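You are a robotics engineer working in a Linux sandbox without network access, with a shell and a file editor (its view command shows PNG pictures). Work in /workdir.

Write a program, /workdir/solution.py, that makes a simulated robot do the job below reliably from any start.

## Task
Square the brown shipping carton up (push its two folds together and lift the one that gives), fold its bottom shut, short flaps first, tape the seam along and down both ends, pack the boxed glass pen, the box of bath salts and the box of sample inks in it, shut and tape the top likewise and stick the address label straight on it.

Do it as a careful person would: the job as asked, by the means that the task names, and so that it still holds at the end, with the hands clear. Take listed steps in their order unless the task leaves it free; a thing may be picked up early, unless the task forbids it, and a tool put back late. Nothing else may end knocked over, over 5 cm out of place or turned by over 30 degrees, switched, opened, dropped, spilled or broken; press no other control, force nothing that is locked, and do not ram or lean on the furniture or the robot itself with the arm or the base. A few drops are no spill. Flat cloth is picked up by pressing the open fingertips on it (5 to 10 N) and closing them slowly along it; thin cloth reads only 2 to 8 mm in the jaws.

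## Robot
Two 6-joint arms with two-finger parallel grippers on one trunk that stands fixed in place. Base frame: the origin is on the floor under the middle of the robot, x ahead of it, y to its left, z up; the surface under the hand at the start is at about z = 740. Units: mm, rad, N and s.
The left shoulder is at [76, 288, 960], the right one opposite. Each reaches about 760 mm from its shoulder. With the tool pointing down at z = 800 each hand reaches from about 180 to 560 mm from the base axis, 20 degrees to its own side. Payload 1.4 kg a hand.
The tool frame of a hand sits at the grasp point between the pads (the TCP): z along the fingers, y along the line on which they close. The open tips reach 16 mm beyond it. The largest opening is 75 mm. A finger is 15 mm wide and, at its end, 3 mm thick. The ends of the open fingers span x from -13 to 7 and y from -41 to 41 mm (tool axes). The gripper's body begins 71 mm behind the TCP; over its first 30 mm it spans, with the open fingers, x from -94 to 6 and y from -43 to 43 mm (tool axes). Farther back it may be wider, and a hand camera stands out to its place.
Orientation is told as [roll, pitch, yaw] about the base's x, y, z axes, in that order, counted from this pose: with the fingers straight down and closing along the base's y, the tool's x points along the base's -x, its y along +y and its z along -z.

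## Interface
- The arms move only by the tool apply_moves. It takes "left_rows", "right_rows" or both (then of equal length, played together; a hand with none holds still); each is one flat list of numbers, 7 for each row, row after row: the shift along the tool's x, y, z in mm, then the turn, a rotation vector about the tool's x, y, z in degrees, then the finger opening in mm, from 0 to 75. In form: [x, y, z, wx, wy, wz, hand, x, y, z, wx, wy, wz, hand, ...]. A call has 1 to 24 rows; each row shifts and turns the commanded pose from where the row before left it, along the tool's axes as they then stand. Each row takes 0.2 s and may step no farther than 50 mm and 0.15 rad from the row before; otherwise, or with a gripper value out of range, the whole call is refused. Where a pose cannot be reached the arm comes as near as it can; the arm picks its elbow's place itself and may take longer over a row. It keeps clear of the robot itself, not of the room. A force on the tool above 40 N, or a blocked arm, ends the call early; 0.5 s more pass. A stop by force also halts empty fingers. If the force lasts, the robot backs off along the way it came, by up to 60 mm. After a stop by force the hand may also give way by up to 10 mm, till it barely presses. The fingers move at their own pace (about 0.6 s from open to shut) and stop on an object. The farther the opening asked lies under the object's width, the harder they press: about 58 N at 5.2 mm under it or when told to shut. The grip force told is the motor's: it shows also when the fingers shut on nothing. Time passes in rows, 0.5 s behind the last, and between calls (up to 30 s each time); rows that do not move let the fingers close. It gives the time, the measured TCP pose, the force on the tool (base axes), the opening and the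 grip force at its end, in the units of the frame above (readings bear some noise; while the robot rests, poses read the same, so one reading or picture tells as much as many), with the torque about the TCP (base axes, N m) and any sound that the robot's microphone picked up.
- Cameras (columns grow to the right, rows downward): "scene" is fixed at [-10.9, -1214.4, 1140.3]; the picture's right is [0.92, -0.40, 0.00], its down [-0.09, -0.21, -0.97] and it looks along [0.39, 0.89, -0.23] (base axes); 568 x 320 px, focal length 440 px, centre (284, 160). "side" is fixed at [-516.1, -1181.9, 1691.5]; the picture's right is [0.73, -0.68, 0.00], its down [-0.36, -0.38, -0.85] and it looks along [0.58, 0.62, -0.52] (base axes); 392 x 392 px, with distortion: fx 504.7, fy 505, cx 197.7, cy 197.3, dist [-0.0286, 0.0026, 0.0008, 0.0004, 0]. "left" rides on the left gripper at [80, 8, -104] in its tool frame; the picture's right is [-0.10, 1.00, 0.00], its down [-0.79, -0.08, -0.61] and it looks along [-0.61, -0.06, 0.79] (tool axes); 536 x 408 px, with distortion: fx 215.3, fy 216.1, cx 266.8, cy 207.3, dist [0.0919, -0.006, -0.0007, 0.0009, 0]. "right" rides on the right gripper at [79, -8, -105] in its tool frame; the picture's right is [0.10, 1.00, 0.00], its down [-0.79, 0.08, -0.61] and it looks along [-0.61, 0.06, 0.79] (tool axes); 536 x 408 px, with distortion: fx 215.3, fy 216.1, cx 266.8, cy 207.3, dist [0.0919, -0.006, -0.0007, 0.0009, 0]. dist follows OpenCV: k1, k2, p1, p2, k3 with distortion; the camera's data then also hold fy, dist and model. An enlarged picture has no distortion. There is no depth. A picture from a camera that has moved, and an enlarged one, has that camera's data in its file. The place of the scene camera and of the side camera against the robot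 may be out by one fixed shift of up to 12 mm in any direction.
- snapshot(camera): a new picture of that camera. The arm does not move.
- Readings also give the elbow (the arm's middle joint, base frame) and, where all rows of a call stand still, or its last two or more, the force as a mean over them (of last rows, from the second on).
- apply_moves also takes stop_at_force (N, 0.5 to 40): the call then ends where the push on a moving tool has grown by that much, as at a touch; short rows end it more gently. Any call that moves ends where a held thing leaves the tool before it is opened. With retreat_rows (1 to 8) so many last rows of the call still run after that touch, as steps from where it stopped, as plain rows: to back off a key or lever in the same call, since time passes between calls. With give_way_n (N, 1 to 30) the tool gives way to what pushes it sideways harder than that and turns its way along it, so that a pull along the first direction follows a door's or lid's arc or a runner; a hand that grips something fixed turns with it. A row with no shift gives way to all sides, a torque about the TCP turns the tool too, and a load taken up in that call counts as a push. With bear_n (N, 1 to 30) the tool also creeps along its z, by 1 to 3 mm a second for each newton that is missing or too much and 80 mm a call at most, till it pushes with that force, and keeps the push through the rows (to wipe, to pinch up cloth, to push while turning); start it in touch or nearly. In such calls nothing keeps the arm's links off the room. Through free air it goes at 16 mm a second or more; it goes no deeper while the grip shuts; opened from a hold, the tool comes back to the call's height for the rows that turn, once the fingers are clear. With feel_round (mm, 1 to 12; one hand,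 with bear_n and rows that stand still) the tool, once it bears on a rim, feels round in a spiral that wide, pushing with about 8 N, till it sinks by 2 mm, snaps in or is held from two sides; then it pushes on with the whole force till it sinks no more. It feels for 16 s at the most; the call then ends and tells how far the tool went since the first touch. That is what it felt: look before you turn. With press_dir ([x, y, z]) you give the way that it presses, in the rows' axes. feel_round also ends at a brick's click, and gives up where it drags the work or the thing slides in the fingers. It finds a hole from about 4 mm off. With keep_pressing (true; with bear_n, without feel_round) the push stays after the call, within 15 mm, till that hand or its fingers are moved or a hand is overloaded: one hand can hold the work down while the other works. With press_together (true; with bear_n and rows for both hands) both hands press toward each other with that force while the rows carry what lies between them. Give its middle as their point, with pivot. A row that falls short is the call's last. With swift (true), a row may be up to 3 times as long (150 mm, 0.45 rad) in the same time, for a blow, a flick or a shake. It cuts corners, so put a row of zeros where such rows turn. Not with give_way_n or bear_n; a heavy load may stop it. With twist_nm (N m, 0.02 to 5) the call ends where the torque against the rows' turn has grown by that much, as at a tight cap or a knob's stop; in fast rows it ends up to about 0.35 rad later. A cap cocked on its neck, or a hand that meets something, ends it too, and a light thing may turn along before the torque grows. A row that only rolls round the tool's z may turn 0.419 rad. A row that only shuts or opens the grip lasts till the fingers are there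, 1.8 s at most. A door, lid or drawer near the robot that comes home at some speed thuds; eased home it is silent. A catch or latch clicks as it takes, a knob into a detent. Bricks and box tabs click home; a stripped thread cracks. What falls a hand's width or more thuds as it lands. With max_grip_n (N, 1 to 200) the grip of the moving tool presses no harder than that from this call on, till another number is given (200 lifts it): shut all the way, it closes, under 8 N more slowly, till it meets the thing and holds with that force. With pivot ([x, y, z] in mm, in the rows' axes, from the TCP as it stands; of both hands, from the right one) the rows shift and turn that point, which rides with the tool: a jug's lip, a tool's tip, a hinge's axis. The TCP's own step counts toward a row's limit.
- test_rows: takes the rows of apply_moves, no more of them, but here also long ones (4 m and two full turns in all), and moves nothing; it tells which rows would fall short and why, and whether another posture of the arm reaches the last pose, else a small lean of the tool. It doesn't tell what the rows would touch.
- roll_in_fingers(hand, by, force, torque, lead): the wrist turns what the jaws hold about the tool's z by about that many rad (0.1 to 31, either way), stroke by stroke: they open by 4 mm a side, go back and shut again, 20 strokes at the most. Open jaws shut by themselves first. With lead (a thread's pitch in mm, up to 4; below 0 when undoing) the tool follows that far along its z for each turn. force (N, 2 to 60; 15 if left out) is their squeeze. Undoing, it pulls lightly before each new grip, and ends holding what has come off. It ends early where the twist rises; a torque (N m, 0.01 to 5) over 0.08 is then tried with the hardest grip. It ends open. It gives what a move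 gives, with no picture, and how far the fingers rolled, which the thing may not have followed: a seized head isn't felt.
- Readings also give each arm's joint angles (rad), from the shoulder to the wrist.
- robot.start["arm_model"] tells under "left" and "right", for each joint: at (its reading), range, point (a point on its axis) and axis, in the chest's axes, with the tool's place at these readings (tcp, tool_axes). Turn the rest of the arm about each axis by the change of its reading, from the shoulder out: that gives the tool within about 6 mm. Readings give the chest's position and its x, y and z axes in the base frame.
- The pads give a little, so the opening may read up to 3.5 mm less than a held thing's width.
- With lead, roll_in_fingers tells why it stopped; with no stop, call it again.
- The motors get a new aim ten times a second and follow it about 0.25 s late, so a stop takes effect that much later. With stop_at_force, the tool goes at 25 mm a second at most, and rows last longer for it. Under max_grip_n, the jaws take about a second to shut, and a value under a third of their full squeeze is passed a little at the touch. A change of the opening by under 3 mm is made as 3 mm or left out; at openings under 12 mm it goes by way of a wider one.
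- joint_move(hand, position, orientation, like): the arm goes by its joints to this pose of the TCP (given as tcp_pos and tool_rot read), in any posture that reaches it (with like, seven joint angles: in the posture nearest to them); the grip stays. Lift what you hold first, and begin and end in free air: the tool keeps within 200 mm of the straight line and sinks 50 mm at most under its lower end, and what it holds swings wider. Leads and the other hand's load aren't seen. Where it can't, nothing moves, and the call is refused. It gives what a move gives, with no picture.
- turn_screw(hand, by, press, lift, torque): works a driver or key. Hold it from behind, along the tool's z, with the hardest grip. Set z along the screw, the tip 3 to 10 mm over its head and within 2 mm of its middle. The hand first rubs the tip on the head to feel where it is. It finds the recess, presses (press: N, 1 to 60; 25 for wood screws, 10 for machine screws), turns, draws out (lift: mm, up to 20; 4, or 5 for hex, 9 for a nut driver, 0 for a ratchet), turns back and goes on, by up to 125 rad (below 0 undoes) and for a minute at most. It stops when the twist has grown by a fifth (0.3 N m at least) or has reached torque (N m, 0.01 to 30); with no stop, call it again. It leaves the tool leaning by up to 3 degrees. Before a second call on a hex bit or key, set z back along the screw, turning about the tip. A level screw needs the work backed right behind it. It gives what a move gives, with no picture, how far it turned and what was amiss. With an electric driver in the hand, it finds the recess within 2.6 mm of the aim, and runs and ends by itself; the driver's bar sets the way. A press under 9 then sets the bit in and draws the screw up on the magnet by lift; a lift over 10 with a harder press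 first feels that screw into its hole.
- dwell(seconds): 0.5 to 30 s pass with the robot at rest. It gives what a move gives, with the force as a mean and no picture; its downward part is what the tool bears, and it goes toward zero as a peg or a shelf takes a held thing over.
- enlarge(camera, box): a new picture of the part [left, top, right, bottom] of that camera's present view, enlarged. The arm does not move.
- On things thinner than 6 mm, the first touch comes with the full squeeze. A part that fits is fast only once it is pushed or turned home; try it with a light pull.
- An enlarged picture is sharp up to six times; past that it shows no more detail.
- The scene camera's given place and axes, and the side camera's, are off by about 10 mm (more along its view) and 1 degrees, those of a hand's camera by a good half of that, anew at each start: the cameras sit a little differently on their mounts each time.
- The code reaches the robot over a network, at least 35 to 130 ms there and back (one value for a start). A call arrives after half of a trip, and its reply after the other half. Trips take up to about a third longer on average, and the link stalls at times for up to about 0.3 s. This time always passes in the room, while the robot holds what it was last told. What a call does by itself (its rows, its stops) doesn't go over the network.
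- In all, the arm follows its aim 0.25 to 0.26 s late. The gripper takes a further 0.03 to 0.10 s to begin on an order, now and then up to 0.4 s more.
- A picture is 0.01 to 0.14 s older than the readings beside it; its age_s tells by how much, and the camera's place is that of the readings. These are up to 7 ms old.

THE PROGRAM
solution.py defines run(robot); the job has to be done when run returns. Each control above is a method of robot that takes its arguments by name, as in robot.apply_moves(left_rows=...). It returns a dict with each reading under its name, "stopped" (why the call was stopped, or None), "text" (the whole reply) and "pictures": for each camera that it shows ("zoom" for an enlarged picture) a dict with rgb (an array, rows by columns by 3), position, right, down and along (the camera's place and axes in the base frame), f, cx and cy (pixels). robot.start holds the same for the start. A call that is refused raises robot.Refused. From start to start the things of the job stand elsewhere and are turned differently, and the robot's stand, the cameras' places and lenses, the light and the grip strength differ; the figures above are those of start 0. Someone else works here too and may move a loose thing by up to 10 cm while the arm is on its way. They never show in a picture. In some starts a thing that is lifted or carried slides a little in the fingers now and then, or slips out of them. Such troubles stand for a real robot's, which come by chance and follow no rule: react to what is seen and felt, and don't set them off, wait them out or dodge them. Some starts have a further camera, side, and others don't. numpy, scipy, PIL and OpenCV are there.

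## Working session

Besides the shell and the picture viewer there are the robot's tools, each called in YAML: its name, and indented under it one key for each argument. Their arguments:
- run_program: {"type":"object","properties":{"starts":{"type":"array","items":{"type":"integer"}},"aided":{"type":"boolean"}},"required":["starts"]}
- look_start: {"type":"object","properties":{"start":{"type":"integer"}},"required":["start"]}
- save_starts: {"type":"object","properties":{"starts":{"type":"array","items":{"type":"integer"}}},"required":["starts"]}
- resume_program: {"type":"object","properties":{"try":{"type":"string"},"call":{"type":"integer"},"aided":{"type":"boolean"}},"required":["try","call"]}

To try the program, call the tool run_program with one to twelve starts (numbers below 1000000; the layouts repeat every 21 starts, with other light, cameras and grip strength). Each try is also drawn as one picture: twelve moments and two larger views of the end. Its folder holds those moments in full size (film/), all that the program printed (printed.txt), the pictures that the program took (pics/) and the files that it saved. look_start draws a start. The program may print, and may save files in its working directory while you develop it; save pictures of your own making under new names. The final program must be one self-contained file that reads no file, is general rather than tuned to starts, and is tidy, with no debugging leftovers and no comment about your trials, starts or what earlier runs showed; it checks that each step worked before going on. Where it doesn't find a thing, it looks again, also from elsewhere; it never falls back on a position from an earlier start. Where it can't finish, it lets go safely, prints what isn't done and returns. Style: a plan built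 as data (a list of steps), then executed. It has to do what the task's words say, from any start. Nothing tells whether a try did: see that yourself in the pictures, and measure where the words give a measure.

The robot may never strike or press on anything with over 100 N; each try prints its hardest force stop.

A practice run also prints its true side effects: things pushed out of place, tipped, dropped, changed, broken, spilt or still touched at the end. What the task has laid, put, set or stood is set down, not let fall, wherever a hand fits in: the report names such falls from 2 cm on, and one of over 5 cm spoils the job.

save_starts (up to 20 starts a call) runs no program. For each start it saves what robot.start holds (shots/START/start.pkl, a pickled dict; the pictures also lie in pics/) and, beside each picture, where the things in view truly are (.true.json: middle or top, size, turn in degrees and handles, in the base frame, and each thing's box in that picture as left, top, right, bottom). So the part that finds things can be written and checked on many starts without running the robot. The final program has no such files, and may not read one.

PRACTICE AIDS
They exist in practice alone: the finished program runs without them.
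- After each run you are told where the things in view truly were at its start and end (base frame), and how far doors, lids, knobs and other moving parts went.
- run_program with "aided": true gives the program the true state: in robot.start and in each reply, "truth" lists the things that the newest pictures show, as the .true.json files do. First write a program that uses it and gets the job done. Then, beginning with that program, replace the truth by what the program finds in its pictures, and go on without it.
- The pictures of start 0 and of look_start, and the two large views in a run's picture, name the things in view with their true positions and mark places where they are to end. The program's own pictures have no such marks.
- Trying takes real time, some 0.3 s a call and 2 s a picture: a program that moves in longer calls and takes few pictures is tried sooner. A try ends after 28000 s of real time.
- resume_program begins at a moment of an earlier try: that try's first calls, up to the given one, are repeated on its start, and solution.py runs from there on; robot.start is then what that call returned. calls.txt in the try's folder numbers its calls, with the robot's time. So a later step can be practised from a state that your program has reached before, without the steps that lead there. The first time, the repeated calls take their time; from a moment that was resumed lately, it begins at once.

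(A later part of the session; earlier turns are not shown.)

```bash
cd /workdir && wc -l src/*.py && cat src/arm.py
```

```text
   259 src/arm.py
   151 src/calib.py
   113 src/cam.py
   171 src/carrying.py
   103 src/carton.py
   151 src/fit.py
   391 src/handling.py
   493 src/job.py
   256 src/kin.py
   100 src/label.py
    68 src/packing.py
   403 src/rig.py
   281 src/sight.py
   123 src/taping.py
    94 src/things.py
  3157 total
# ----------------------------------------------------------------------------------------------------------------------
# The arms
# ----------------------------------------------------------------------------------------------------------------------

HANDS = ("left", "right")
JOINTS = [0, 1, 3, 4, 5, 6]
STIFFNESS = np.array([80.0, 80, 80, 10, 10, 10])                  # N m per rad
FRICTION = np.radians([0.28, 0.12, 0.5, 0.35, 0.45, 0.44])        # how far a moving joint trails its aim
BINDING = np.radians([0, 0.072, 0, 0.14, 0.2, 0])                 # and how much farther for each N m that it bears
PLAY = np.radians([0.11, 0.045, 0.05, 0.04, 0.03, 0.07])          # how far a link trails its motor
SAG = np.radians([0, 0.045, 0, 0.3, 0.3, 0.3])                    # how far a link bends beyond its motor for each N m
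LINK_MASSES = np.array([1.4, 1.0, 0.45, 0.4, 0.9])
DRIFT = np.array([[4.3, 0, -0.75], [0, -2.0, 0], [0, 0.45, 0]])   # mm by which the tool shifts per degree of the wrist's offsets
ERROR_SPREAD = np.r_[0.5, 0.5, 0.5, 3, 3, 3, 3, 3, 4, 0.3, 0.3, 0.7, 0.7, 0.7, 0.3, 0.3, 0.3]   # joints, base, camera mount
FINGER = np.array([[-37.7, 0, -30], [-25.4, 0, -10], [-12.3, 0, 8], [-4, 0, 16], [6.2, 0.9, 16], [6.6, 2.7, 8],
                   [6, 6.7, -12], [6.6, 11, -24], [6.6, 16.1, -36], [5.9, 22, -48]])
FINGER_BASES = (np.array([[6.1, 22.6, -56], [6, 24.2, -70], [-25, 24.4, -70]]),
                np.array([[7.9, 22.8, -56], [6.4, 24, -62], [-25, 24, -62]]))
FINGER_BALLS = np.array([[3, 1.5, 12, 4], [-3, 1.5, 12, 4], [1, 2.5, 3, 5], [-10, 2.5, 3, 5], [0, 4, -10, 6],
                         [-18, 4, -10, 6], [-2, 7, -26, 8], [-26, 6, -26, 8], [-6, 11, -42, 12], [-36, 10, -44, 12],
                         [-6, 12, -60, 12], [-32, 12, -60, 12], [-58, 12, -60, 12], [-82, 12, -62, 12]])
PALM_BALLS = np.array([[x, y, -86, 18] for x in (-78, -44, -10) for y in (-27, 0, 27)]
                      + [[-44, 0, -120, 36], [5, 0, -123, 9], [28, 0, -119, 9], [52, 0, -115, 9], [84, 0, -110, 22]])
# The balls as which the robot's guard against collisions takes an arm: on its links (at zero angles, from its foot), palm and fingers
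GUARD_LINK_OF = np.array([1, 1, 1, 1, 2, 2, 2, 2, 2, 2, 2, 3, 3, 4])
GUARD_LINKS = np.array([[8, 0, 56, 60], [25, 0, 177, 36], [20, 0, 253, 50], [18, 0, 313, 53], [21, 18, 304, 45], [-30, 29, 330, 57],
                        [-30, -30, 331, 56], [-42, 0, 405, 38], [-42, 0, 454, 38], [-41, 0, 509, 43], [-40, 0, 547, 51],
                        [-45, 0, 565, 49], [-106, 0, 621, 39], [-43, 0, 629, 39]])
GUARD_PALM = np.array([[-44, 0, -151, 31], [-96, 0, -68, 4], [11, 10, -85, 7], [11, -10, -85, 7], [94, 0, -120, 8]])
GUARD_FINGER = np.array([[3, 4, 14, 4], [-26, 5, -4, 2], [0, 24, -57, 7], [-86, 18, -59, 11]])
TIP = np.array([1.0, 0, 16])
TIP_CORNERS = np.vstack([FINGER[2:6], FINGER[4:6] * [1, -1, 1]]) - TIP


def both_fingers(balls, opening):
    finger = balls + [0, opening / 2, 0, 0]
    return np.stack([finger, finger * [1, -1, 1, 1]], axis=1).reshape(-1, 4)


def read_pose(reply, name):
    return pose(reply[name + "_tcp_pos"], Rotation.from_euler("xyz", reply[name + "_tool_rot"]).as_matrix() @ DOWN)


class Arm:
    """One arm. Its angles are those of its links; the motors read them with the errors found by calibration."""

    def __init__(self, name, start):
        self.name, self.side = name, 1 if name == "left" else -1
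        model, chest = start["arm_model"][name], pose(start["chest position"], np.array(start["chest axes"]).T)
        tool = np.array(model["tool_axes"])
        low, high = np.array(model["range"])[JOINTS].T
        self.motors = Chain(np.array(model["at"])[JOINTS], apply(chest, np.array(model["point"])[JOINTS]),
                            np.array([chest[:3, :3] @ unit(model["axis"][j]) for j in JOINTS]),
                            chest @ pose(model["tcp"], axes(tool[2], tool[0])), low, high)
        self.mount = pose([79.2, 7.7 * self.side, -104.5], axes([-0.61, -0.06 * self.side, 0.79], [-0.1 * self.side, 1, 0]))
        self.lens, self.grey = Picture(start["pictures"][name]), np.array([128.0, 126, 116])
        self.grip, self.mounted = 75.0, False
        self.adrift = False                                       # whether the robot's commanded pose may differ from the one sent
        self.unload()
        self.way = np.zeros(6)
        self.errors = np.zeros(len(ERROR_SPREAD))
        self.read(start)
        self.calibrate(self.errors)
        self.resume()

    def read(self, reply):
        self.reading = read_pose(reply, self.name)
        self.angles = np.array(reply[self.name + "_joint angles"])[JOINTS]
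        self.force = np.array(reply[self.name + "_contact_force"])
        self.width = reply[self.name + "_grip_width"]

    def unload(self):
        """The hand holds nothing. A load has balls that fill it and a middle, in the tool's frame, a weight and a thickness."""
        self.held, self.middle, self.weight, self.thickness = np.zeros((0, 4)), np.zeros(3), 0.0, 0.0

    def has_lost_load(self):
        return self.weight > 0 and self.width < self.thickness - 11

    @contextmanager
    def supposing(self, **state):
        """For planning, lets the arm be in another state for a while."""
        before = {name: getattr(self, name) for name in state}
        vars(self).update(state)
        try:
            yield
        finally:
            vars(self).update(before)

    def resume(self):
        """Takes the place where the arm stands as its aim."""
        self.sent, self.goal, self.way = self.reading, self.q, np.zeros(6)
        self.relax()

    def relax(self):
        """Drops the pushes and the corrections that its aim holds."""
        self.lead, self.push, self.thrust = np.zeros(6), np.zeros(6), np.zeros(3)

    def base(self, errors):
        foot = pose(self.motors.points[0])
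        return foot @ twist(np.r_[errors[6:11], 0]) @ inv(foot)

    def calibrate(self, errors):
        if hasattr(self, "goal"):
            self.goal = self.links(self.goal - self.offset(self.goal, self.errors), errors)
        self.errors, m, base = errors, self.motors, self.base(errors)
        offset, margin = np.radians(errors[:6]), np.array([0.1, 0.1, 0.08, 0.05, 0.05, 0.06])
        self.chain = Chain(m.q0, apply(base, m.points), m.spins @ base[:3, :3].T, base @ m.tool,
                           np.maximum(m.low + np.maximum(offset, 0) + margin, [-9, -9, 0.5, -9, -9, -9]), m.high + np.minimum(offset, 0) - margin)
        self.camera = self.mount @ twist(errors[11:])
        p = self.chain.points
        crook = p[2] + 60 * unit(unit(p[2] - p[1]) + np.cross(unit(p[3] - p[2]), self.chain.spins[2]))
        links = [(1, p[1] + s * (p[2] - p[1]), 42) for s in (0, 0.25, 0.5, 0.75, 1)]
        links += [(2, crook + s * (p[3] - crook), radius) for s, radius in zip(np.linspace(0, 1, 6), (70, 70, 56, 38, 38, 38))]
        wrist = p[5] + self.chain.spins[5] * np.dot(p[4] - p[5], self.chain.spins[5])
        links += [(3, p[3], 42), (3, (p[3] + p[4]) / 2, 38), (3, wrist + 58 * unit(p[4] - wrist), 40), (4, wrist, 42)]
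        self.link_of = np.array([j for j, _, _ in links])
        self.link_balls = np.array([[*centre, radius] for _, centre, radius in links])

    def offset(self, q, errors):
        """How far links at these angles, or at rows of them, stand from what their motors read."""
        jacobians = self.motors.jacobians(q)[1] * np.c_[[1, 1, 1, 1300, 1300, 1300]]
        drift = np.r_[errors[3:6] @ DRIFT * [1, self.side, 1], 0, 0, 0]
        shifts = drift @ np.linalg.solve(jacobians @ jacobians.swapaxes(1, 2) + 2500 * np.eye(6), jacobians)
        return np.radians(errors[:6]) + shifts.reshape(np.shape(q))

    def links(self, bent, errors):
        q = bent + self.offset(bent, errors)
        for _ in range(2):
            q = 0.25 * q + 0.75 * (bent + self.offset(q, errors))
        return q

    def torques(self, q):
        """What each joint bears of the weight of the arm and its load, in N m."""
        m = self.motors
        links = m.motions(q)[0]
        p = (links[:, :3, :3] @ m.points[..., None])[..., 0] + links[:, :3, 3]
        spins = (links[:, :3, :3] @ m.spins[..., None])[..., 0]
        middles = np.vstack([(p[1:4] + p[2:5]) / 2, p[5], apply(links[5] @ m.tool, [[-30, 0, -90], self.middle])])
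        masses = np.triu(np.ones((6, 6)), -1) * np.r_[LINK_MASSES, self.weight / 9.81]
        moment = masses @ middles - masses.sum(axis=1, keepdims=True) * p
        return 9.81e-3 * (moment[:, 0] * spins[:, 1] - moment[:, 1] * spins[:, 0])

    @property
    def bent(self):
        """The links' angles, but for the calibrated offsets."""
        return self.angles + SAG * self.torques(self.angles) - PLAY * self.way

    @property
    def q(self):
        return self.links(self.bent, self.errors)

    @property
    def tool(self):
        return self.chain.forward(self.q)

    @property
    def target(self):
        return self.chain.forward(self.goal)

    def aim(self, q):
        """The pose to command so that the links come to these angles."""
        motor = q - self.offset(q, self.errors)
        torques = self.torques(motor)
        motor = motor - SAG * torques + (FRICTION + BINDING * np.abs(torques) + PLAY) * self.way + self.lead + self.push
        motor = motor + self.bend_for(q, self.weight * Z, self.middle)
        return self.motors.forward(np.clip(motor, self.motors.low + 0.01, self.motors.high - 0.01))

    def bend_for(self, q, force, at=TIP):
        """How far the joints' aims must lie ahead for a point of the tool to push with this force."""
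        tools, jacobians = self.chain.jacobians(q)
        forces = np.broadcast_to(force, (len(tools), 3))
        wrenches = np.hstack([forces, np.cross(tools[:, :3, :3] @ at, forces)])
        return (wrenches[:, None] @ jacobians).reshape(np.shape(q)) * 1e-3 / STIFFNESS

    def lag(self, at=TIP):
        """How far a point of the tool is from where it is wanted."""
        return apply(self.target, at) - apply(self.tool, at)

    def stiffness(self, way):
        """The force in N that it takes to shift the fingertips by a mm in a direction, against the give of the joints."""
        return 1e-3 / (self.bend_for(self.goal, way) ** 2 @ STIFFNESS)

    def opening(self, grip):
        return max(self.grip, self.thickness) if grip is None else grip

    def hand_balls(self, grip=None):
        """The balls that fill the hand, those of the fingertips last."""
        return np.vstack([PALM_BALLS, both_fingers(FINGER_BALLS[::-1], self.opening(grip))])

    def balls(self, qs, grip=None):
        """Centres and radii of the balls that fill the arm, the hand and what it holds, for rows of angles."""
        return self.chain.carry(qs, self.link_of, self.link_balls, np.vstack([self.held, self.hand_balls(grip)]))

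    @cached_property
    def guard_balls(self):
        from_zero = np.linalg.inv(self.motors.motions(np.zeros(6))[0]) @ pose(self.motors.points[0])
        return np.vstack([moved(from_zero[link], ball[None]) for link, ball in zip(GUARD_LINK_OF, GUARD_LINKS)])

    def commanded_balls(self, qs, grip=None):
        """The balls as the robot's own guard against collisions takes them: by the motors' aims, and without the load."""
        aims = qs - self.offset(qs, self.errors) + (self.bend_for(qs, self.weight * Z, self.middle) if self.weight else 0)
        return self.motors.carry(aims, GUARD_LINK_OF, self.guard_balls, np.vstack([GUARD_PALM, both_fingers(GUARD_FINGER, self.opening(grip))]))

    def hand_box(self, q, margin):
        """An upright box around the wrist and the open hand at these angles."""
        (centres,), radii = self.balls(q, 75)
        centres, reach = centres[11:], radii[11:, None] + margin
        return Box(pose(), (centres - reach).min(axis=0), (centres + reach).max(axis=0))

    def finger_outline(self, opening):
        """The outline of both fingers as the hand's camera sees it, in the tool's frame, dark on its right."""
        outlines = []
        for base, side in zip(FINGER_BASES, (self.side, -self.side)):
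            points = (np.vstack([FINGER, base]) + [0, opening / 2, 0]) * [1, side, 1]
            outlines.append(points if side > 0 else points[::-1])
        return outlines

    def find_mount(self, picture):
        """Finds where the camera sits on the hand from the outline of the open fingers."""
        outline = apply(inv(self.mount), np.vstack([chain_of(o) for o in self.finger_outline(self.width)]))
        darkness, picture.hidden[:] = -picture.rgb.mean(axis=2) / 70, False
        index, part = along(outline, 6)
        way = outline[index, 1] - outline[index, 0]
        points = outline[index, 0] + part[:, None] * way
        normal = (picture.project(points + 0.01 * way) - picture.project(points))[:, ::-1] * [-1, 1]
        normal *= 3 / np.linalg.norm(normal, axis=1, keepdims=True)
        shifts = np.mgrid[-14:14.1:1, -14:14.1:1, -21:21.1:1.5].reshape(3, -1).T
        pixels = picture.project((points - shifts[:, None]).reshape(-1, 3)).reshape(len(shifts), -1, 2)
        soft = cv2.GaussianBlur(darkness, (0, 0), 1)
        contrast = np.clip(sample(soft, pixels + normal) - sample(soft, pixels - normal), -0.5, 0.5).mean(axis=1)
        x = np.r_[shifts[contrast.argmax()], 0, 0, 0]
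        for search, scale in ((4, 0.8), (3, 0.5), (2, 0.3)):
            edges = Edges(picture, darkness, apply(inv(twist(x)), outline), search, 0.05, spacing=3)
            x, _ = solve(lambda x: edges.residuals(apply(inv(twist(x)), outline)), x, [6, 6, 8, 0.35, 0.35, 0.35], scale=scale)
        if edges.support(apply(inv(twist(x)), outline)).sum() > 0.65 * edges.expected.sum():
            self.mount, self.mounted = self.mount @ twist(x), True
            self.calibrate(self.errors)
        return self.mounted

    def own_mask(self, picture):
        """The pixels of the hand's camera that show the hand itself."""
        mask = np.zeros((picture.height, picture.width), np.uint8)
        corners = np.array([[x, y, z] for x in (8, -94) for y in (-46, 46) for z in (-60, -104)])
        for points in self.finger_outline(self.width) + [corners]:
            pixels = picture.project(apply(inv(self.camera), points))
            cv2.fillConvexPoly(mask, cv2.convexHull(pixels.round().astype(np.int32)), 1)
        return cv2.dilate(mask, np.ones((9, 9), np.uint8)) > 0

    def aimed(self, eyes, at, rolls, above):
        """The tool's poses that put its camera at these eyes, with a point so many degrees above the picture's middle."""
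        sights = unit(at - eyes)
        rights = unit(np.cross(unit((at - self.chain.points[0]) * [1, 1, 0]) + 0.6 * Z, sights))
        turns = np.stack([rights, np.cross(sights, rights), sights], axis=-1) @ spun(Z, np.radians(rolls)) @ spun(X, -np.radians(above))
        return poses_of(eyes, turns) @ inv(self.camera)

    def follow(self, poses):
        """Joint angles along a row of poses, or None where the arm cannot follow it."""
        qs, slack = self.chain.inverse(poses)
        return qs if slack.min() > -0.03 and np.abs(np.diff(np.vstack([self.goal, qs]), axis=0)).max() < 0.7 else None
```

```bash
cd /workdir && cat src/rig.py
```

```text
# ----------------------------------------------------------------------------------------------------------------------
# Moving and looking
# ----------------------------------------------------------------------------------------------------------------------

TRUNK = [Box(pose(), [-200, -420, 740], [164, 420, 885]), Box(pose(), [-120, -55, 800], [0, 55, 1800])]
PARKED = {"left": np.array([0.12, -0.3, 1.95, 1.15, 1.57, 0]), "right": np.array([-0.4, -0.2, 1.9, 1.2, 1.57, 0])}
JOINT_WEIGHTS = np.array([1.0, 1, 0.8, 0.5, 0.4, 0.25])
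FADING = 0.025                                                    # the turn of a joint, in rad, after which its correction is stale
Way = namedtuple("Way", "poses qs picks cost")


def joint_line(a, b, step=0.04):
    return np.linspace(a, b, 2 + int(np.abs(b - a).max() / step))[1:]


def between(ours, theirs):
    """For rows of two sets of balls, how near they come to each other."""
    (a, a_radii), (b, b_radii) = ours, theirs
    squares = (a ** 2).sum(-1)[:, :, None] + (b ** 2).sum(-1)[:, None] - 2 * a @ b.transpose(0, 2, 1)
    return (np.sqrt(np.maximum(squares, 0)) - a_radii[:, None] - b_radii).min(axis=(1, 2))


class Rig:
    """Both arms, their cameras and the things that they must keep clear of."""

    def __init__(self, robot):
        self.robot = robot
        self.left, self.right = self.arms = [Arm(name, robot.start) for name in HANDS]
        self.obstacles, self.heard = {}, ""
        self.squeeze = 0.0                                        # mm by which plans may cut into their safety margins
        self.wariness = 0.0                                       # mm that the robot's guard has wanted between the arms beyond them
        self.random = np.random.default_rng(0)

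    def other(self, arm):
        return self.right if arm is self.left else self.left

    def besides(self, *names):
        """The boxes of all obstacles but these."""
        return [box for name, boxes in self.obstacles.items() if name not in names for box in boxes]

    @contextmanager
    def without(self, *names, **instead):
        """For planning, lets these obstacles be gone for a while, and others be there instead."""
        obstacles, self.obstacles = self.obstacles, {name: boxes for name, boxes in self.obstacles.items() if name not in names} | instead
        try:
            yield
        finally:
            self.obstacles = obstacles

    def call(self, name, **arguments):
        try:
            reply = getattr(self.robot, name)(**arguments)
        except self.robot.Refused as refusal:
            raise Trouble(f"the robot refused {name}: {refusal}") from refusal
        self.heard += " ".join(re.findall(r"heard:.*", reply["text"]))
        if "left_tcp_pos" in reply:
            for arm in self.arms:
                arm.read(reply)
        return reply

    def look(self, arm, at=None, span=None):
        """A picture of the hand's camera, or one enlarged to so many mm around a point."""
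        if at is None:
            picture = Picture(self.call("snapshot", camera=arm.name)["pictures"][arm.name])
        else:
            seen = apply(inv(arm.tool @ arm.camera), at)
            (u, v), half = arm.lens.project(seen)[0], np.clip(arm.lens.focal[0] * span / 2 / seen[2], 34, 200)
            u, v = np.clip(u, 1.3 * half, arm.lens.width - 1.3 * half), np.clip(v, half, arm.lens.height - half)
            box = [int(k) for k in (u - 1.3 * half, v - half, u + 1.3 * half, v + half)]
            picture = Picture(self.call("enlarge", camera=arm.name, box=box)["pictures"]["zoom"])
        return self.placed(arm, picture)

    def watch(self, arm, points, distances, elevations=(35, 80), bearings=(-180, 180)):
        """A picture of these points, from a free posture that shows them well.

        Distances, elevations and bearings are the ranges in which the camera may be, from the points' middle."""
        middle, other = np.mean(points, axis=0), self.other(arm)
        far, up, about, roll, above = self.random.uniform(*np.transpose([distances, elevations, bearings, (-180, 180), (5, 28)]), (3000, 5)).T
        eyes = middle + far[:, None] * (spun(Z, np.radians(about)) @ spun(Y, -np.radians(up)))[..., 0]
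        tools = arm.aimed(eyes, middle, roll, above)
        qs, slack = arm.chain.inverse(tools)
        qs, cameras = qs[slack > 0.05], tools[slack > 0.05] @ arm.camera
        seen = (points - cameras[:, None, :3, 3]) @ cameras[:, :3, :3]
        lens = arm.lens
        lens.hidden = arm.own_mask(lens)
        shown = lens.clear(lens.project(seen.reshape(-1, 3))).reshape(seen.shape[:2]) & (seen[..., 2] > 15)
        centres, radii = other.balls(other.goal)
        balls = (centres - cameras[:, None, :3, 3]) @ cameras[:, :3, :3]
        shown &= ((balls ** 2).sum(axis=2)[:, None] - np.maximum(unit(seen) @ balls.swapaxes(1, 2), 0) ** 2 > radii ** 2).all(axis=2)
        costs = np.linalg.norm((qs - arm.goal) * JOINT_WEIGHTS, axis=1) - 10 * shown.mean(axis=1) + far[slack > 0.05] / 300
        qs = qs[np.argsort(costs)[:150]]
        for q in qs[self.clearance(arm, qs) > 25][:3] if len(qs) else ():
            try:
                self.travel(arm, q)
                return self.look(arm)
            except Trouble:
                continue
        return self.look(arm)

    def placed(self, arm, picture):
        picture.arm, picture.bent, picture.tool = arm, arm.bent, arm.tool
        picture.frame, other = picture.tool @ arm.camera, self.other(arm)
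        ours, theirs = (np.column_stack([centres[0], radii]) for centres, radii in (arm.balls(arm.q), other.balls(other.q)))
        picture.cover(arm.own_mask(picture), np.vstack([ours[:9], theirs]))
        grey = picture.find_grey()
        picture.grey = arm.grey = arm.grey if grey is None else grey
        return picture

    def play(self, paths, pushes=None, **options):
        """Moves arms through rows of joint angles, together. Tells whether they went all the way."""
        count, pushes = max(len(path) for path in paths.values()), pushes or {}
        rows, states = {arm: [] for arm in paths}, {arm: [(arm.sent, arm.goal, arm.push)] for arm in paths}
        for k in range(count):
            aims = {}
            for arm, path in paths.items():
                q = path[min(k, len(path) - 1)]
                arm.way = np.where(np.abs(q - arm.goal) > 1e-3, np.sign(q - arm.goal), arm.way)
                arm.lead = arm.lead * np.exp(-np.abs(q - arm.goal) / FADING)
                if arm in pushes:
                    arm.push = pushes[arm][min(k, len(pushes[arm]) - 1)]
                arm.goal, aims[arm] = q, arm.aim(q)
            parts = 1 + int(max(max(np.divide(gap(arm.sent, aims[arm]), (49, 8.4))) for arm in paths))
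            for arm in paths:
                start = arm.sent
                for part in range(parts):
                    aim = blend(start, aims[arm], (part + 1) / parts)
                    step, arm.sent = inv(arm.sent) @ aim, aim
                    rows[arm].append([*step[:3, 3], *np.degrees(logm(step[:3, :3])), arm.grip])
                    states[arm].append((arm.sent, arm.goal, arm.push))
        for done in range(0, len(next(iter(rows.values()))), 24):
            batch = {arm.name + "_rows": np.ravel(rows[arm][done:done + 24]).tolist() for arm in paths}
            reply = self.call("apply_moves", **batch, **options)
            cut_short = reply["stopped"] or "out of reach" in reply["text"]
            if cut_short:
                self.take_stock(reply, {arm: states[arm][done:] for arm in paths})
            if any(arm.has_lost_load() for arm in paths):
                raise Trouble("a hand has lost what it held")
            if cut_short:
                return False
        return True

    def take_stock(self, reply, states):
        """Works out what the arms are commanded to after a call that has ended early. The states are those between its rows."""
        shortfalls = re.findall(r"(left|right) hand out of reach\D*(\d+).*?short by ([\d.]+) mm and ([\d.]+) rad", reply["text"])
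        self.wariness += 8 * ("other arm" in reply["text"])
        for arm in states:
            arm.resume()
            arm.adrift = True
            for hand, row, distance, angle in () if reply["stopped"] else sorted(shortfalls, key=lambda fall: fall[0] == arm.name)[-1:]:
                (before, _, _), (after, _, _) = states[arm][int(row) - 1:int(row) + 1]
                missing = np.dot([float(distance), np.degrees(float(angle))], [1, 5]) / (np.dot(gap(before, after), [1, 5]) + 1e-6)
                arm.sent = blend(after, before, min(missing, 1) * (hand == arm.name))

    def align(self, arm):
        """Commands the arm's pose outright, so that the steps of further rows start from a known one."""
        aim = arm.aim(arm.goal)
        angles = Rotation.from_matrix(aim[:3, :3] @ DOWN.T).as_euler("xyz")
        with suppress(Trouble):
            self.call("joint_move", hand=arm.name, position=aim[:3, 3].tolist(), orientation=angles.tolist(), like=np.insert(arm.angles, 2, 0).tolist())
            arm.sent, arm.adrift = aim, False

    def settle(self, *arms, within=2.0, at=TIP, rounds=3):
        """Corrects the aims until the tools have come to where they are wanted. Tells whether nothing is in their way."""
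        for _ in range(rounds):
            before = {arm: (arm.lag(at), arm.lead) for arm in arms
                      if max(np.linalg.norm(arm.lag(at)), gap(arm.tool, arm.target)[1] / 0.7) > within}
            if not before:
                break
            for arm in before:
                error = arm.goal - arm.q
                error[np.abs(error) < 2e-3] = 0
                arm.lead = np.clip(arm.lead + np.where(error * arm.way < 0, 0.5, 0.8) * error, -0.35, 0.35)
                arm.way = np.where(error != 0, np.sign(error), arm.way)
            self.play({arm: [arm.goal] for arm in before})
            if any(lag @ lag > 25 and arm.lag(at) @ lag > 0.75 * lag @ lag for arm, (lag, _) in before.items()):
                for arm, (_, lead) in before.items():
                    arm.lead = lead
                return False
        return True

    def fingers(self, openings, **options):
        """Opens or shuts fingers, and waits till they are at rest."""
        for arm, opening in openings.items():
            arm.grip = float(opening)
        for _ in range(3):
            before = {arm: arm.width for arm in openings}
            self.play({arm: [arm.goal] * 3 for arm in openings}, **options)
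            if all(min(abs(arm.width - arm.grip), 4 * abs(arm.width - before[arm])) < 3 for arm in openings):
                break

    def straight(self, goals, thrusts=None, step=25.0, degrees=6.0, rows=1, at=TIP, **options):
        """Moves tools together along straight lines, each to a pose or through a list of poses.

        Thrusts are the forces with which the point "at" of a tool shall push when it gets to these poses."""
        point = {arm: pose(at[arm] if isinstance(at, dict) else at) for arm in goals}
        keys = {arm: np.array([arm.target, *np.reshape(poses, (-1, 4, 4))]) @ point[arm] for arm, poses in goals.items()}
        count = len(next(iter(keys.values()))) - 1
        marks = [k + (part + 1) / parts for k in range(count)
                 for parts in [max(rows, *(len(line(poses[k:k + 2], step, degrees)) for poses in keys.values()))]
                 for part in range(parts)]
        paths, pushes = {}, {}
        for arm, poses in keys.items():
            legs = [int(np.ceil(mark)) - 1 for mark in marks]
            paths[arm] = arm.follow([blend(poses[k], poses[k + 1], mark - k) for k, mark in zip(legs, marks)] @ inv(point[arm]))
            if paths[arm] is None:
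                raise Trouble(f"the {arm.name} arm cannot follow its way")
            forces = np.vstack([arm.thrust, np.broadcast_to((thrusts or {}).get(arm, np.zeros(3)), (count, 3))])
            pushes[arm] = [arm.bend_for(q, forces[k] + (mark - k) * (forces[k + 1] - forces[k]), point[arm][:3, 3])
                           for q, k, mark in zip(paths[arm], legs, marks)]
            arm.thrust = forces[-1]
        if not self.play(paths, pushes, **options):
            raise Trouble("a move has been stopped short")

    def clearance(self, arm, qs, ignore=(), grip=None, other=None, touched=(), thrust=None):
        """For rows of joint angles, how near the arm and its load come to anything.

        The other arm counts where it stands, or at the given angles; ignore names obstacles, "table" or "arm".
        The touched boxes count as well, but not for the fingertips, which push with the given thrust."""
        centres, radii = arm.balls(qs, grip)
        heights = centres[..., 2] - radii - TABLE
        room = np.minimum(heights[:, :len(arm.link_of)].min(axis=1) - 6, 200)
        if "table" not in ignore:
            room = np.minimum(room, heights.min(axis=1))
        for box in TRUNK:
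            room = np.minimum(room, (box.distance(centres[:, 4:]) - radii[4:]).min(axis=1))
        if room.min() < 30:
            guarded, sizes = arm.commanded_balls(qs, grip)
            room = np.minimum(room, (TRUNK[0].distance(guarded[:, 4:]) - sizes[4:]).min(axis=1))
        shoulder = np.linalg.norm(centres[:, 15:, None] - centres[:, None, :4], axis=-1) - radii[15:, None] - radii[:4]
        room = np.minimum(room, shoulder.min(axis=(1, 2)) - 10)
        for box in self.besides(*ignore):
            room = np.minimum(room, (box.distance(centres) - radii).min(axis=1))
        for box in touched:
            apart = box.distance(centres[:, :-8]) - radii[:-8]
            room = np.minimum(room, (apart + np.where(radii[:-8] < 8.5, 8, 0)).min(axis=1))
        if "arm" not in ignore:
            partner = self.other(arm)
            room = np.minimum(room, between((centres, radii), partner.balls(partner.goal if other is None else other)) - 8)
            theirs = partner.commanded_balls((partner.goal if other is None else other) + partner.push)
            for aims in [qs] if thrust is None else [qs, qs + arm.bend_for(qs, thrust)]:
                room = np.minimum(room, between(arm.commanded_balls(aims, grip), theirs) - 6 - self.wariness)
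        return room

    def plan(self, arm, layers, costs=0.0, links=None, touched=None, others=None, room=5.0, **scene):
        """Finds the best row of poses, one out of each layer, or None.

        Links tell which choice may follow which (True: only the same one); else any that differs little may. For each
        layer, touched gives boxes that only the fingertips may come near, and others the other arm's angles."""
        layers = np.asarray(layers)
        qs, slack = (a.reshape(layers.shape[:2] + a.shape[1:]) for a in arm.chain.inverse(layers))
        price = np.where(slack > 0, costs + 60 * np.maximum(0.3 - slack, 0) ** 2, np.inf)
        alive, totals, parents = [], None, []
        for k in range(len(layers)):
            here = np.flatnonzero(np.isfinite(price[k]))
            if k and len(here):
                allowed = here[:, None] == alive[-1] if links is True else np.ones((len(here), len(totals)), bool)
                to, of = np.nonzero(allowed if np.ndim(links) < 2 else links[np.ix_(here, alive[-1])])
                steps, ways = np.abs(qs[k, here[to]] - qs[k - 1, alive[-1][of]]), np.full(allowed.shape, np.inf)
                ways[to, of] = np.where(steps.max(axis=1) < 0.9, totals[of] + 6 * (steps ** 2).sum(axis=1), np.inf)
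                here, ways = (a[np.isfinite(ways).any(axis=1)] for a in (here, ways))
            if not len(here):
                return None
            free = self.clearance(arm, qs[k, here], other=None if others is None else others[k],
                                  touched=touched[k] if touched else (), **scene)
            good = free >= room - self.squeeze
            if not good.any():
                return None
            totals = price[k, here[good]] + 0.01 * np.maximum(25 - free[good], 0) ** 2
            if k:
                totals += ways[good].min(axis=1)
                parents.append(ways[good].argmin(axis=1))
            alive.append(here[good])
        picks = [np.argmin(totals)]
        for parent in parents[::-1]:
            picks.insert(0, parent[picks[0]])
        picks = [options[pick] for options, pick in zip(alive, picks)]
        rows = np.arange(len(layers))
        return Way(layers[rows, picks], qs[rows, picks], picks, totals.min())

    def choose(self, arm, ways, costs=0.0, **options):
        """The best of several rows of poses, or None."""
        return self.plan(arm, np.swapaxes(ways, 0, 1), np.divide(costs, len(ways[0])), True, **options)

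    def plan_both(self, wishes):
        """Ways for both arms that keep clear of each other, or None. The wishes are the arguments of plan."""
        best = None
        for leader, follower in (self.arms, self.arms[::-1]):
            one = self.plan(leader, **{**wishes[leader], "ignore": (*wishes[leader].get("ignore", ()), "arm")})
            if one is None:
                return None
            with leader.supposing(grip=wishes[leader]["grip"]):
                two = self.plan(follower, **wishes[follower], others=one.qs)
            if two is not None and (best is None or one.cost + two.cost < sum(way.cost for way in best.values())):
                best = {leader: one, follower: two}
        return best

    def route(self, arm, goal, ignore=(), margin=22.0):
        """A way through free air from where the arm stands to these joint angles, or None."""
        start = arm.goal
        ends = np.array([start, goal])
        near_ends = np.minimum(self.clearance(arm, ends, ignore) - 2, margin)
        weight = JOINT_WEIGHTS

        def free(a, b):
            qs = joint_line(a, b)
            away = np.abs((qs[:, None] - ends) * weight).sum(axis=2)
            return (self.clearance(arm, qs, ignore) >= np.minimum(margin, (near_ends + 40 * away).min(axis=1))).all()

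        def grow(tree, towards, reach):
            nodes, parents = tree
            k = np.argmin((((np.array(nodes) - towards) * weight) ** 2).sum(axis=1))
            distance = np.linalg.norm((towards - nodes[k]) * weight)
            new = nodes[k] + (towards - nodes[k]) * min(1, reach / max(distance, 1e-9))
            if not free(nodes[k], new):
                return None
            nodes.append(new)
            parents.append(k)
            return new

        def branch(tree):
            k, nodes = len(tree[0]) - 1, []
            while k >= 0:
                nodes.append(tree[0][k])
                k = tree[1][k]
            return nodes

        way = [start, goal] if free(start, goal) else None
        trees = [([start], [-1]), ([goal], [-1])]
        for n in range(1500):
            if way:
                break
            towards = start + (goal - start) * self.random.random() + self.random.normal(0, 0.25 + n / 1200, 6) / np.sqrt(weight)
            new = grow(trees[n % 2], np.clip(towards, arm.chain.low, arm.chain.high), self.random.uniform(0.08, 0.5))
            if new is not None and grow(trees[1 - n % 2], new, 9) is not None:
                way = branch(trees[0])[::-1] + branch(trees[1])[1:]
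        if not way:
            return None
        if len(way) > 2:
            way = [start] + [q for a, b in zip(way, way[1:]) for q in joint_line(a, b, 0.2)]
            for _ in range(40):
                i, j = np.sort(self.random.integers(0, len(way), 2))
                if j > i + 1 and free(way[i], way[j]):
                    way = way[:i + 1] + list(joint_line(way[i], way[j], 0.2)) + way[j + 1:]
        return np.array([q for a, b in zip(way, way[1:]) for q in joint_line(a, b, 0.02)])

    def travel(self, arm, goal, ignore=(), pace=1.0):
        """Takes the arm through free air to a pose or to joint angles."""
        if np.ndim(goal) == 2:
            (goal,), (slack,) = arm.chain.inverse(goal)
            if slack < -0.03:
                raise Trouble(f"a pose is out of the {arm.name} arm's reach")
        for _ in range(3):
            way = self.route(arm, goal, ignore)
            if way is None:
                continue
            tools = arm.chain.motions(np.vstack([arm.goal, way]))[:, 5] @ arm.chain.tool
            lengths = [max(np.divide(gap(a, b), (38, 6.8))) for a, b in zip(tools, tools[1:])]
            lengths = np.maximum(lengths, np.abs(np.diff(np.vstack([arm.goal, way]), axis=0)).max(axis=1) / 0.16) / pace
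            marks = np.r_[0, np.cumsum(lengths)]
            stops = np.linspace(0, marks[-1], 2 + int(marks[-1]))[1:]
            rows = np.column_stack([np.interp(stops, marks, column) for column in np.vstack([arm.goal, way]).T])
            arm.relax()
            if self.play({arm: rows}):
                if arm.adrift or np.linalg.norm(arm.lag()) > 15:
                    self.align(arm)
                return
            self.withdraw(arm)
        raise Trouble(f"the {arm.name} arm finds no free way")

    def park(self, arm):
        """Takes an arm out of the way."""
        if np.abs(arm.goal - PARKED[arm.name]).max() > 0.1:
            arm.adrift = True
            self.travel(arm, PARKED[arm.name])

    def gather(self, goals):
        """Takes the arms to their joint angles, first the one that the other leaves more room for, or else the other way round."""
        def room(arm):
            return between(arm.balls(joint_line(arm.goal, goals[arm])), self.other(arm).balls(self.other(arm).goal)).min()
        order = sorted(goals, key=room, reverse=True)
        if len(order) > 1:
            with suppress(Trouble):
                if room(order[0]) < 35:
                    self.park(order[1])
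                for arm in order:
                    self.travel(arm, goals[arm])
                return
            self.park(order[0])
        for arm in order[::-1]:
            self.travel(arm, goals[arm])

    def withdraw(self, arm):
        """Ends all pushing, and backs the hand off from what it may touch."""
        arm.goal, arm.adrift = np.clip(arm.q, arm.chain.low, arm.chain.high), True
        arm.relax()
        self.align(arm)
        self.play({arm: [arm.goal] * 2})
        if self.clearance(arm, arm.goal)[0] < 20:
            back = -arm.target[:3, 2]
            ways = [line([arm.target, shifted(arm.target, 45 * unit(way))], 15) for way in (back, back + Z, Z, back + 0.3 * Z + arm.side * Y)]
            ways = [qs for qs in map(arm.follow, ways) if qs is not None]
            if ways:
                self.play({arm: max(ways, key=lambda qs: self.clearance(arm, qs).sum())})
```

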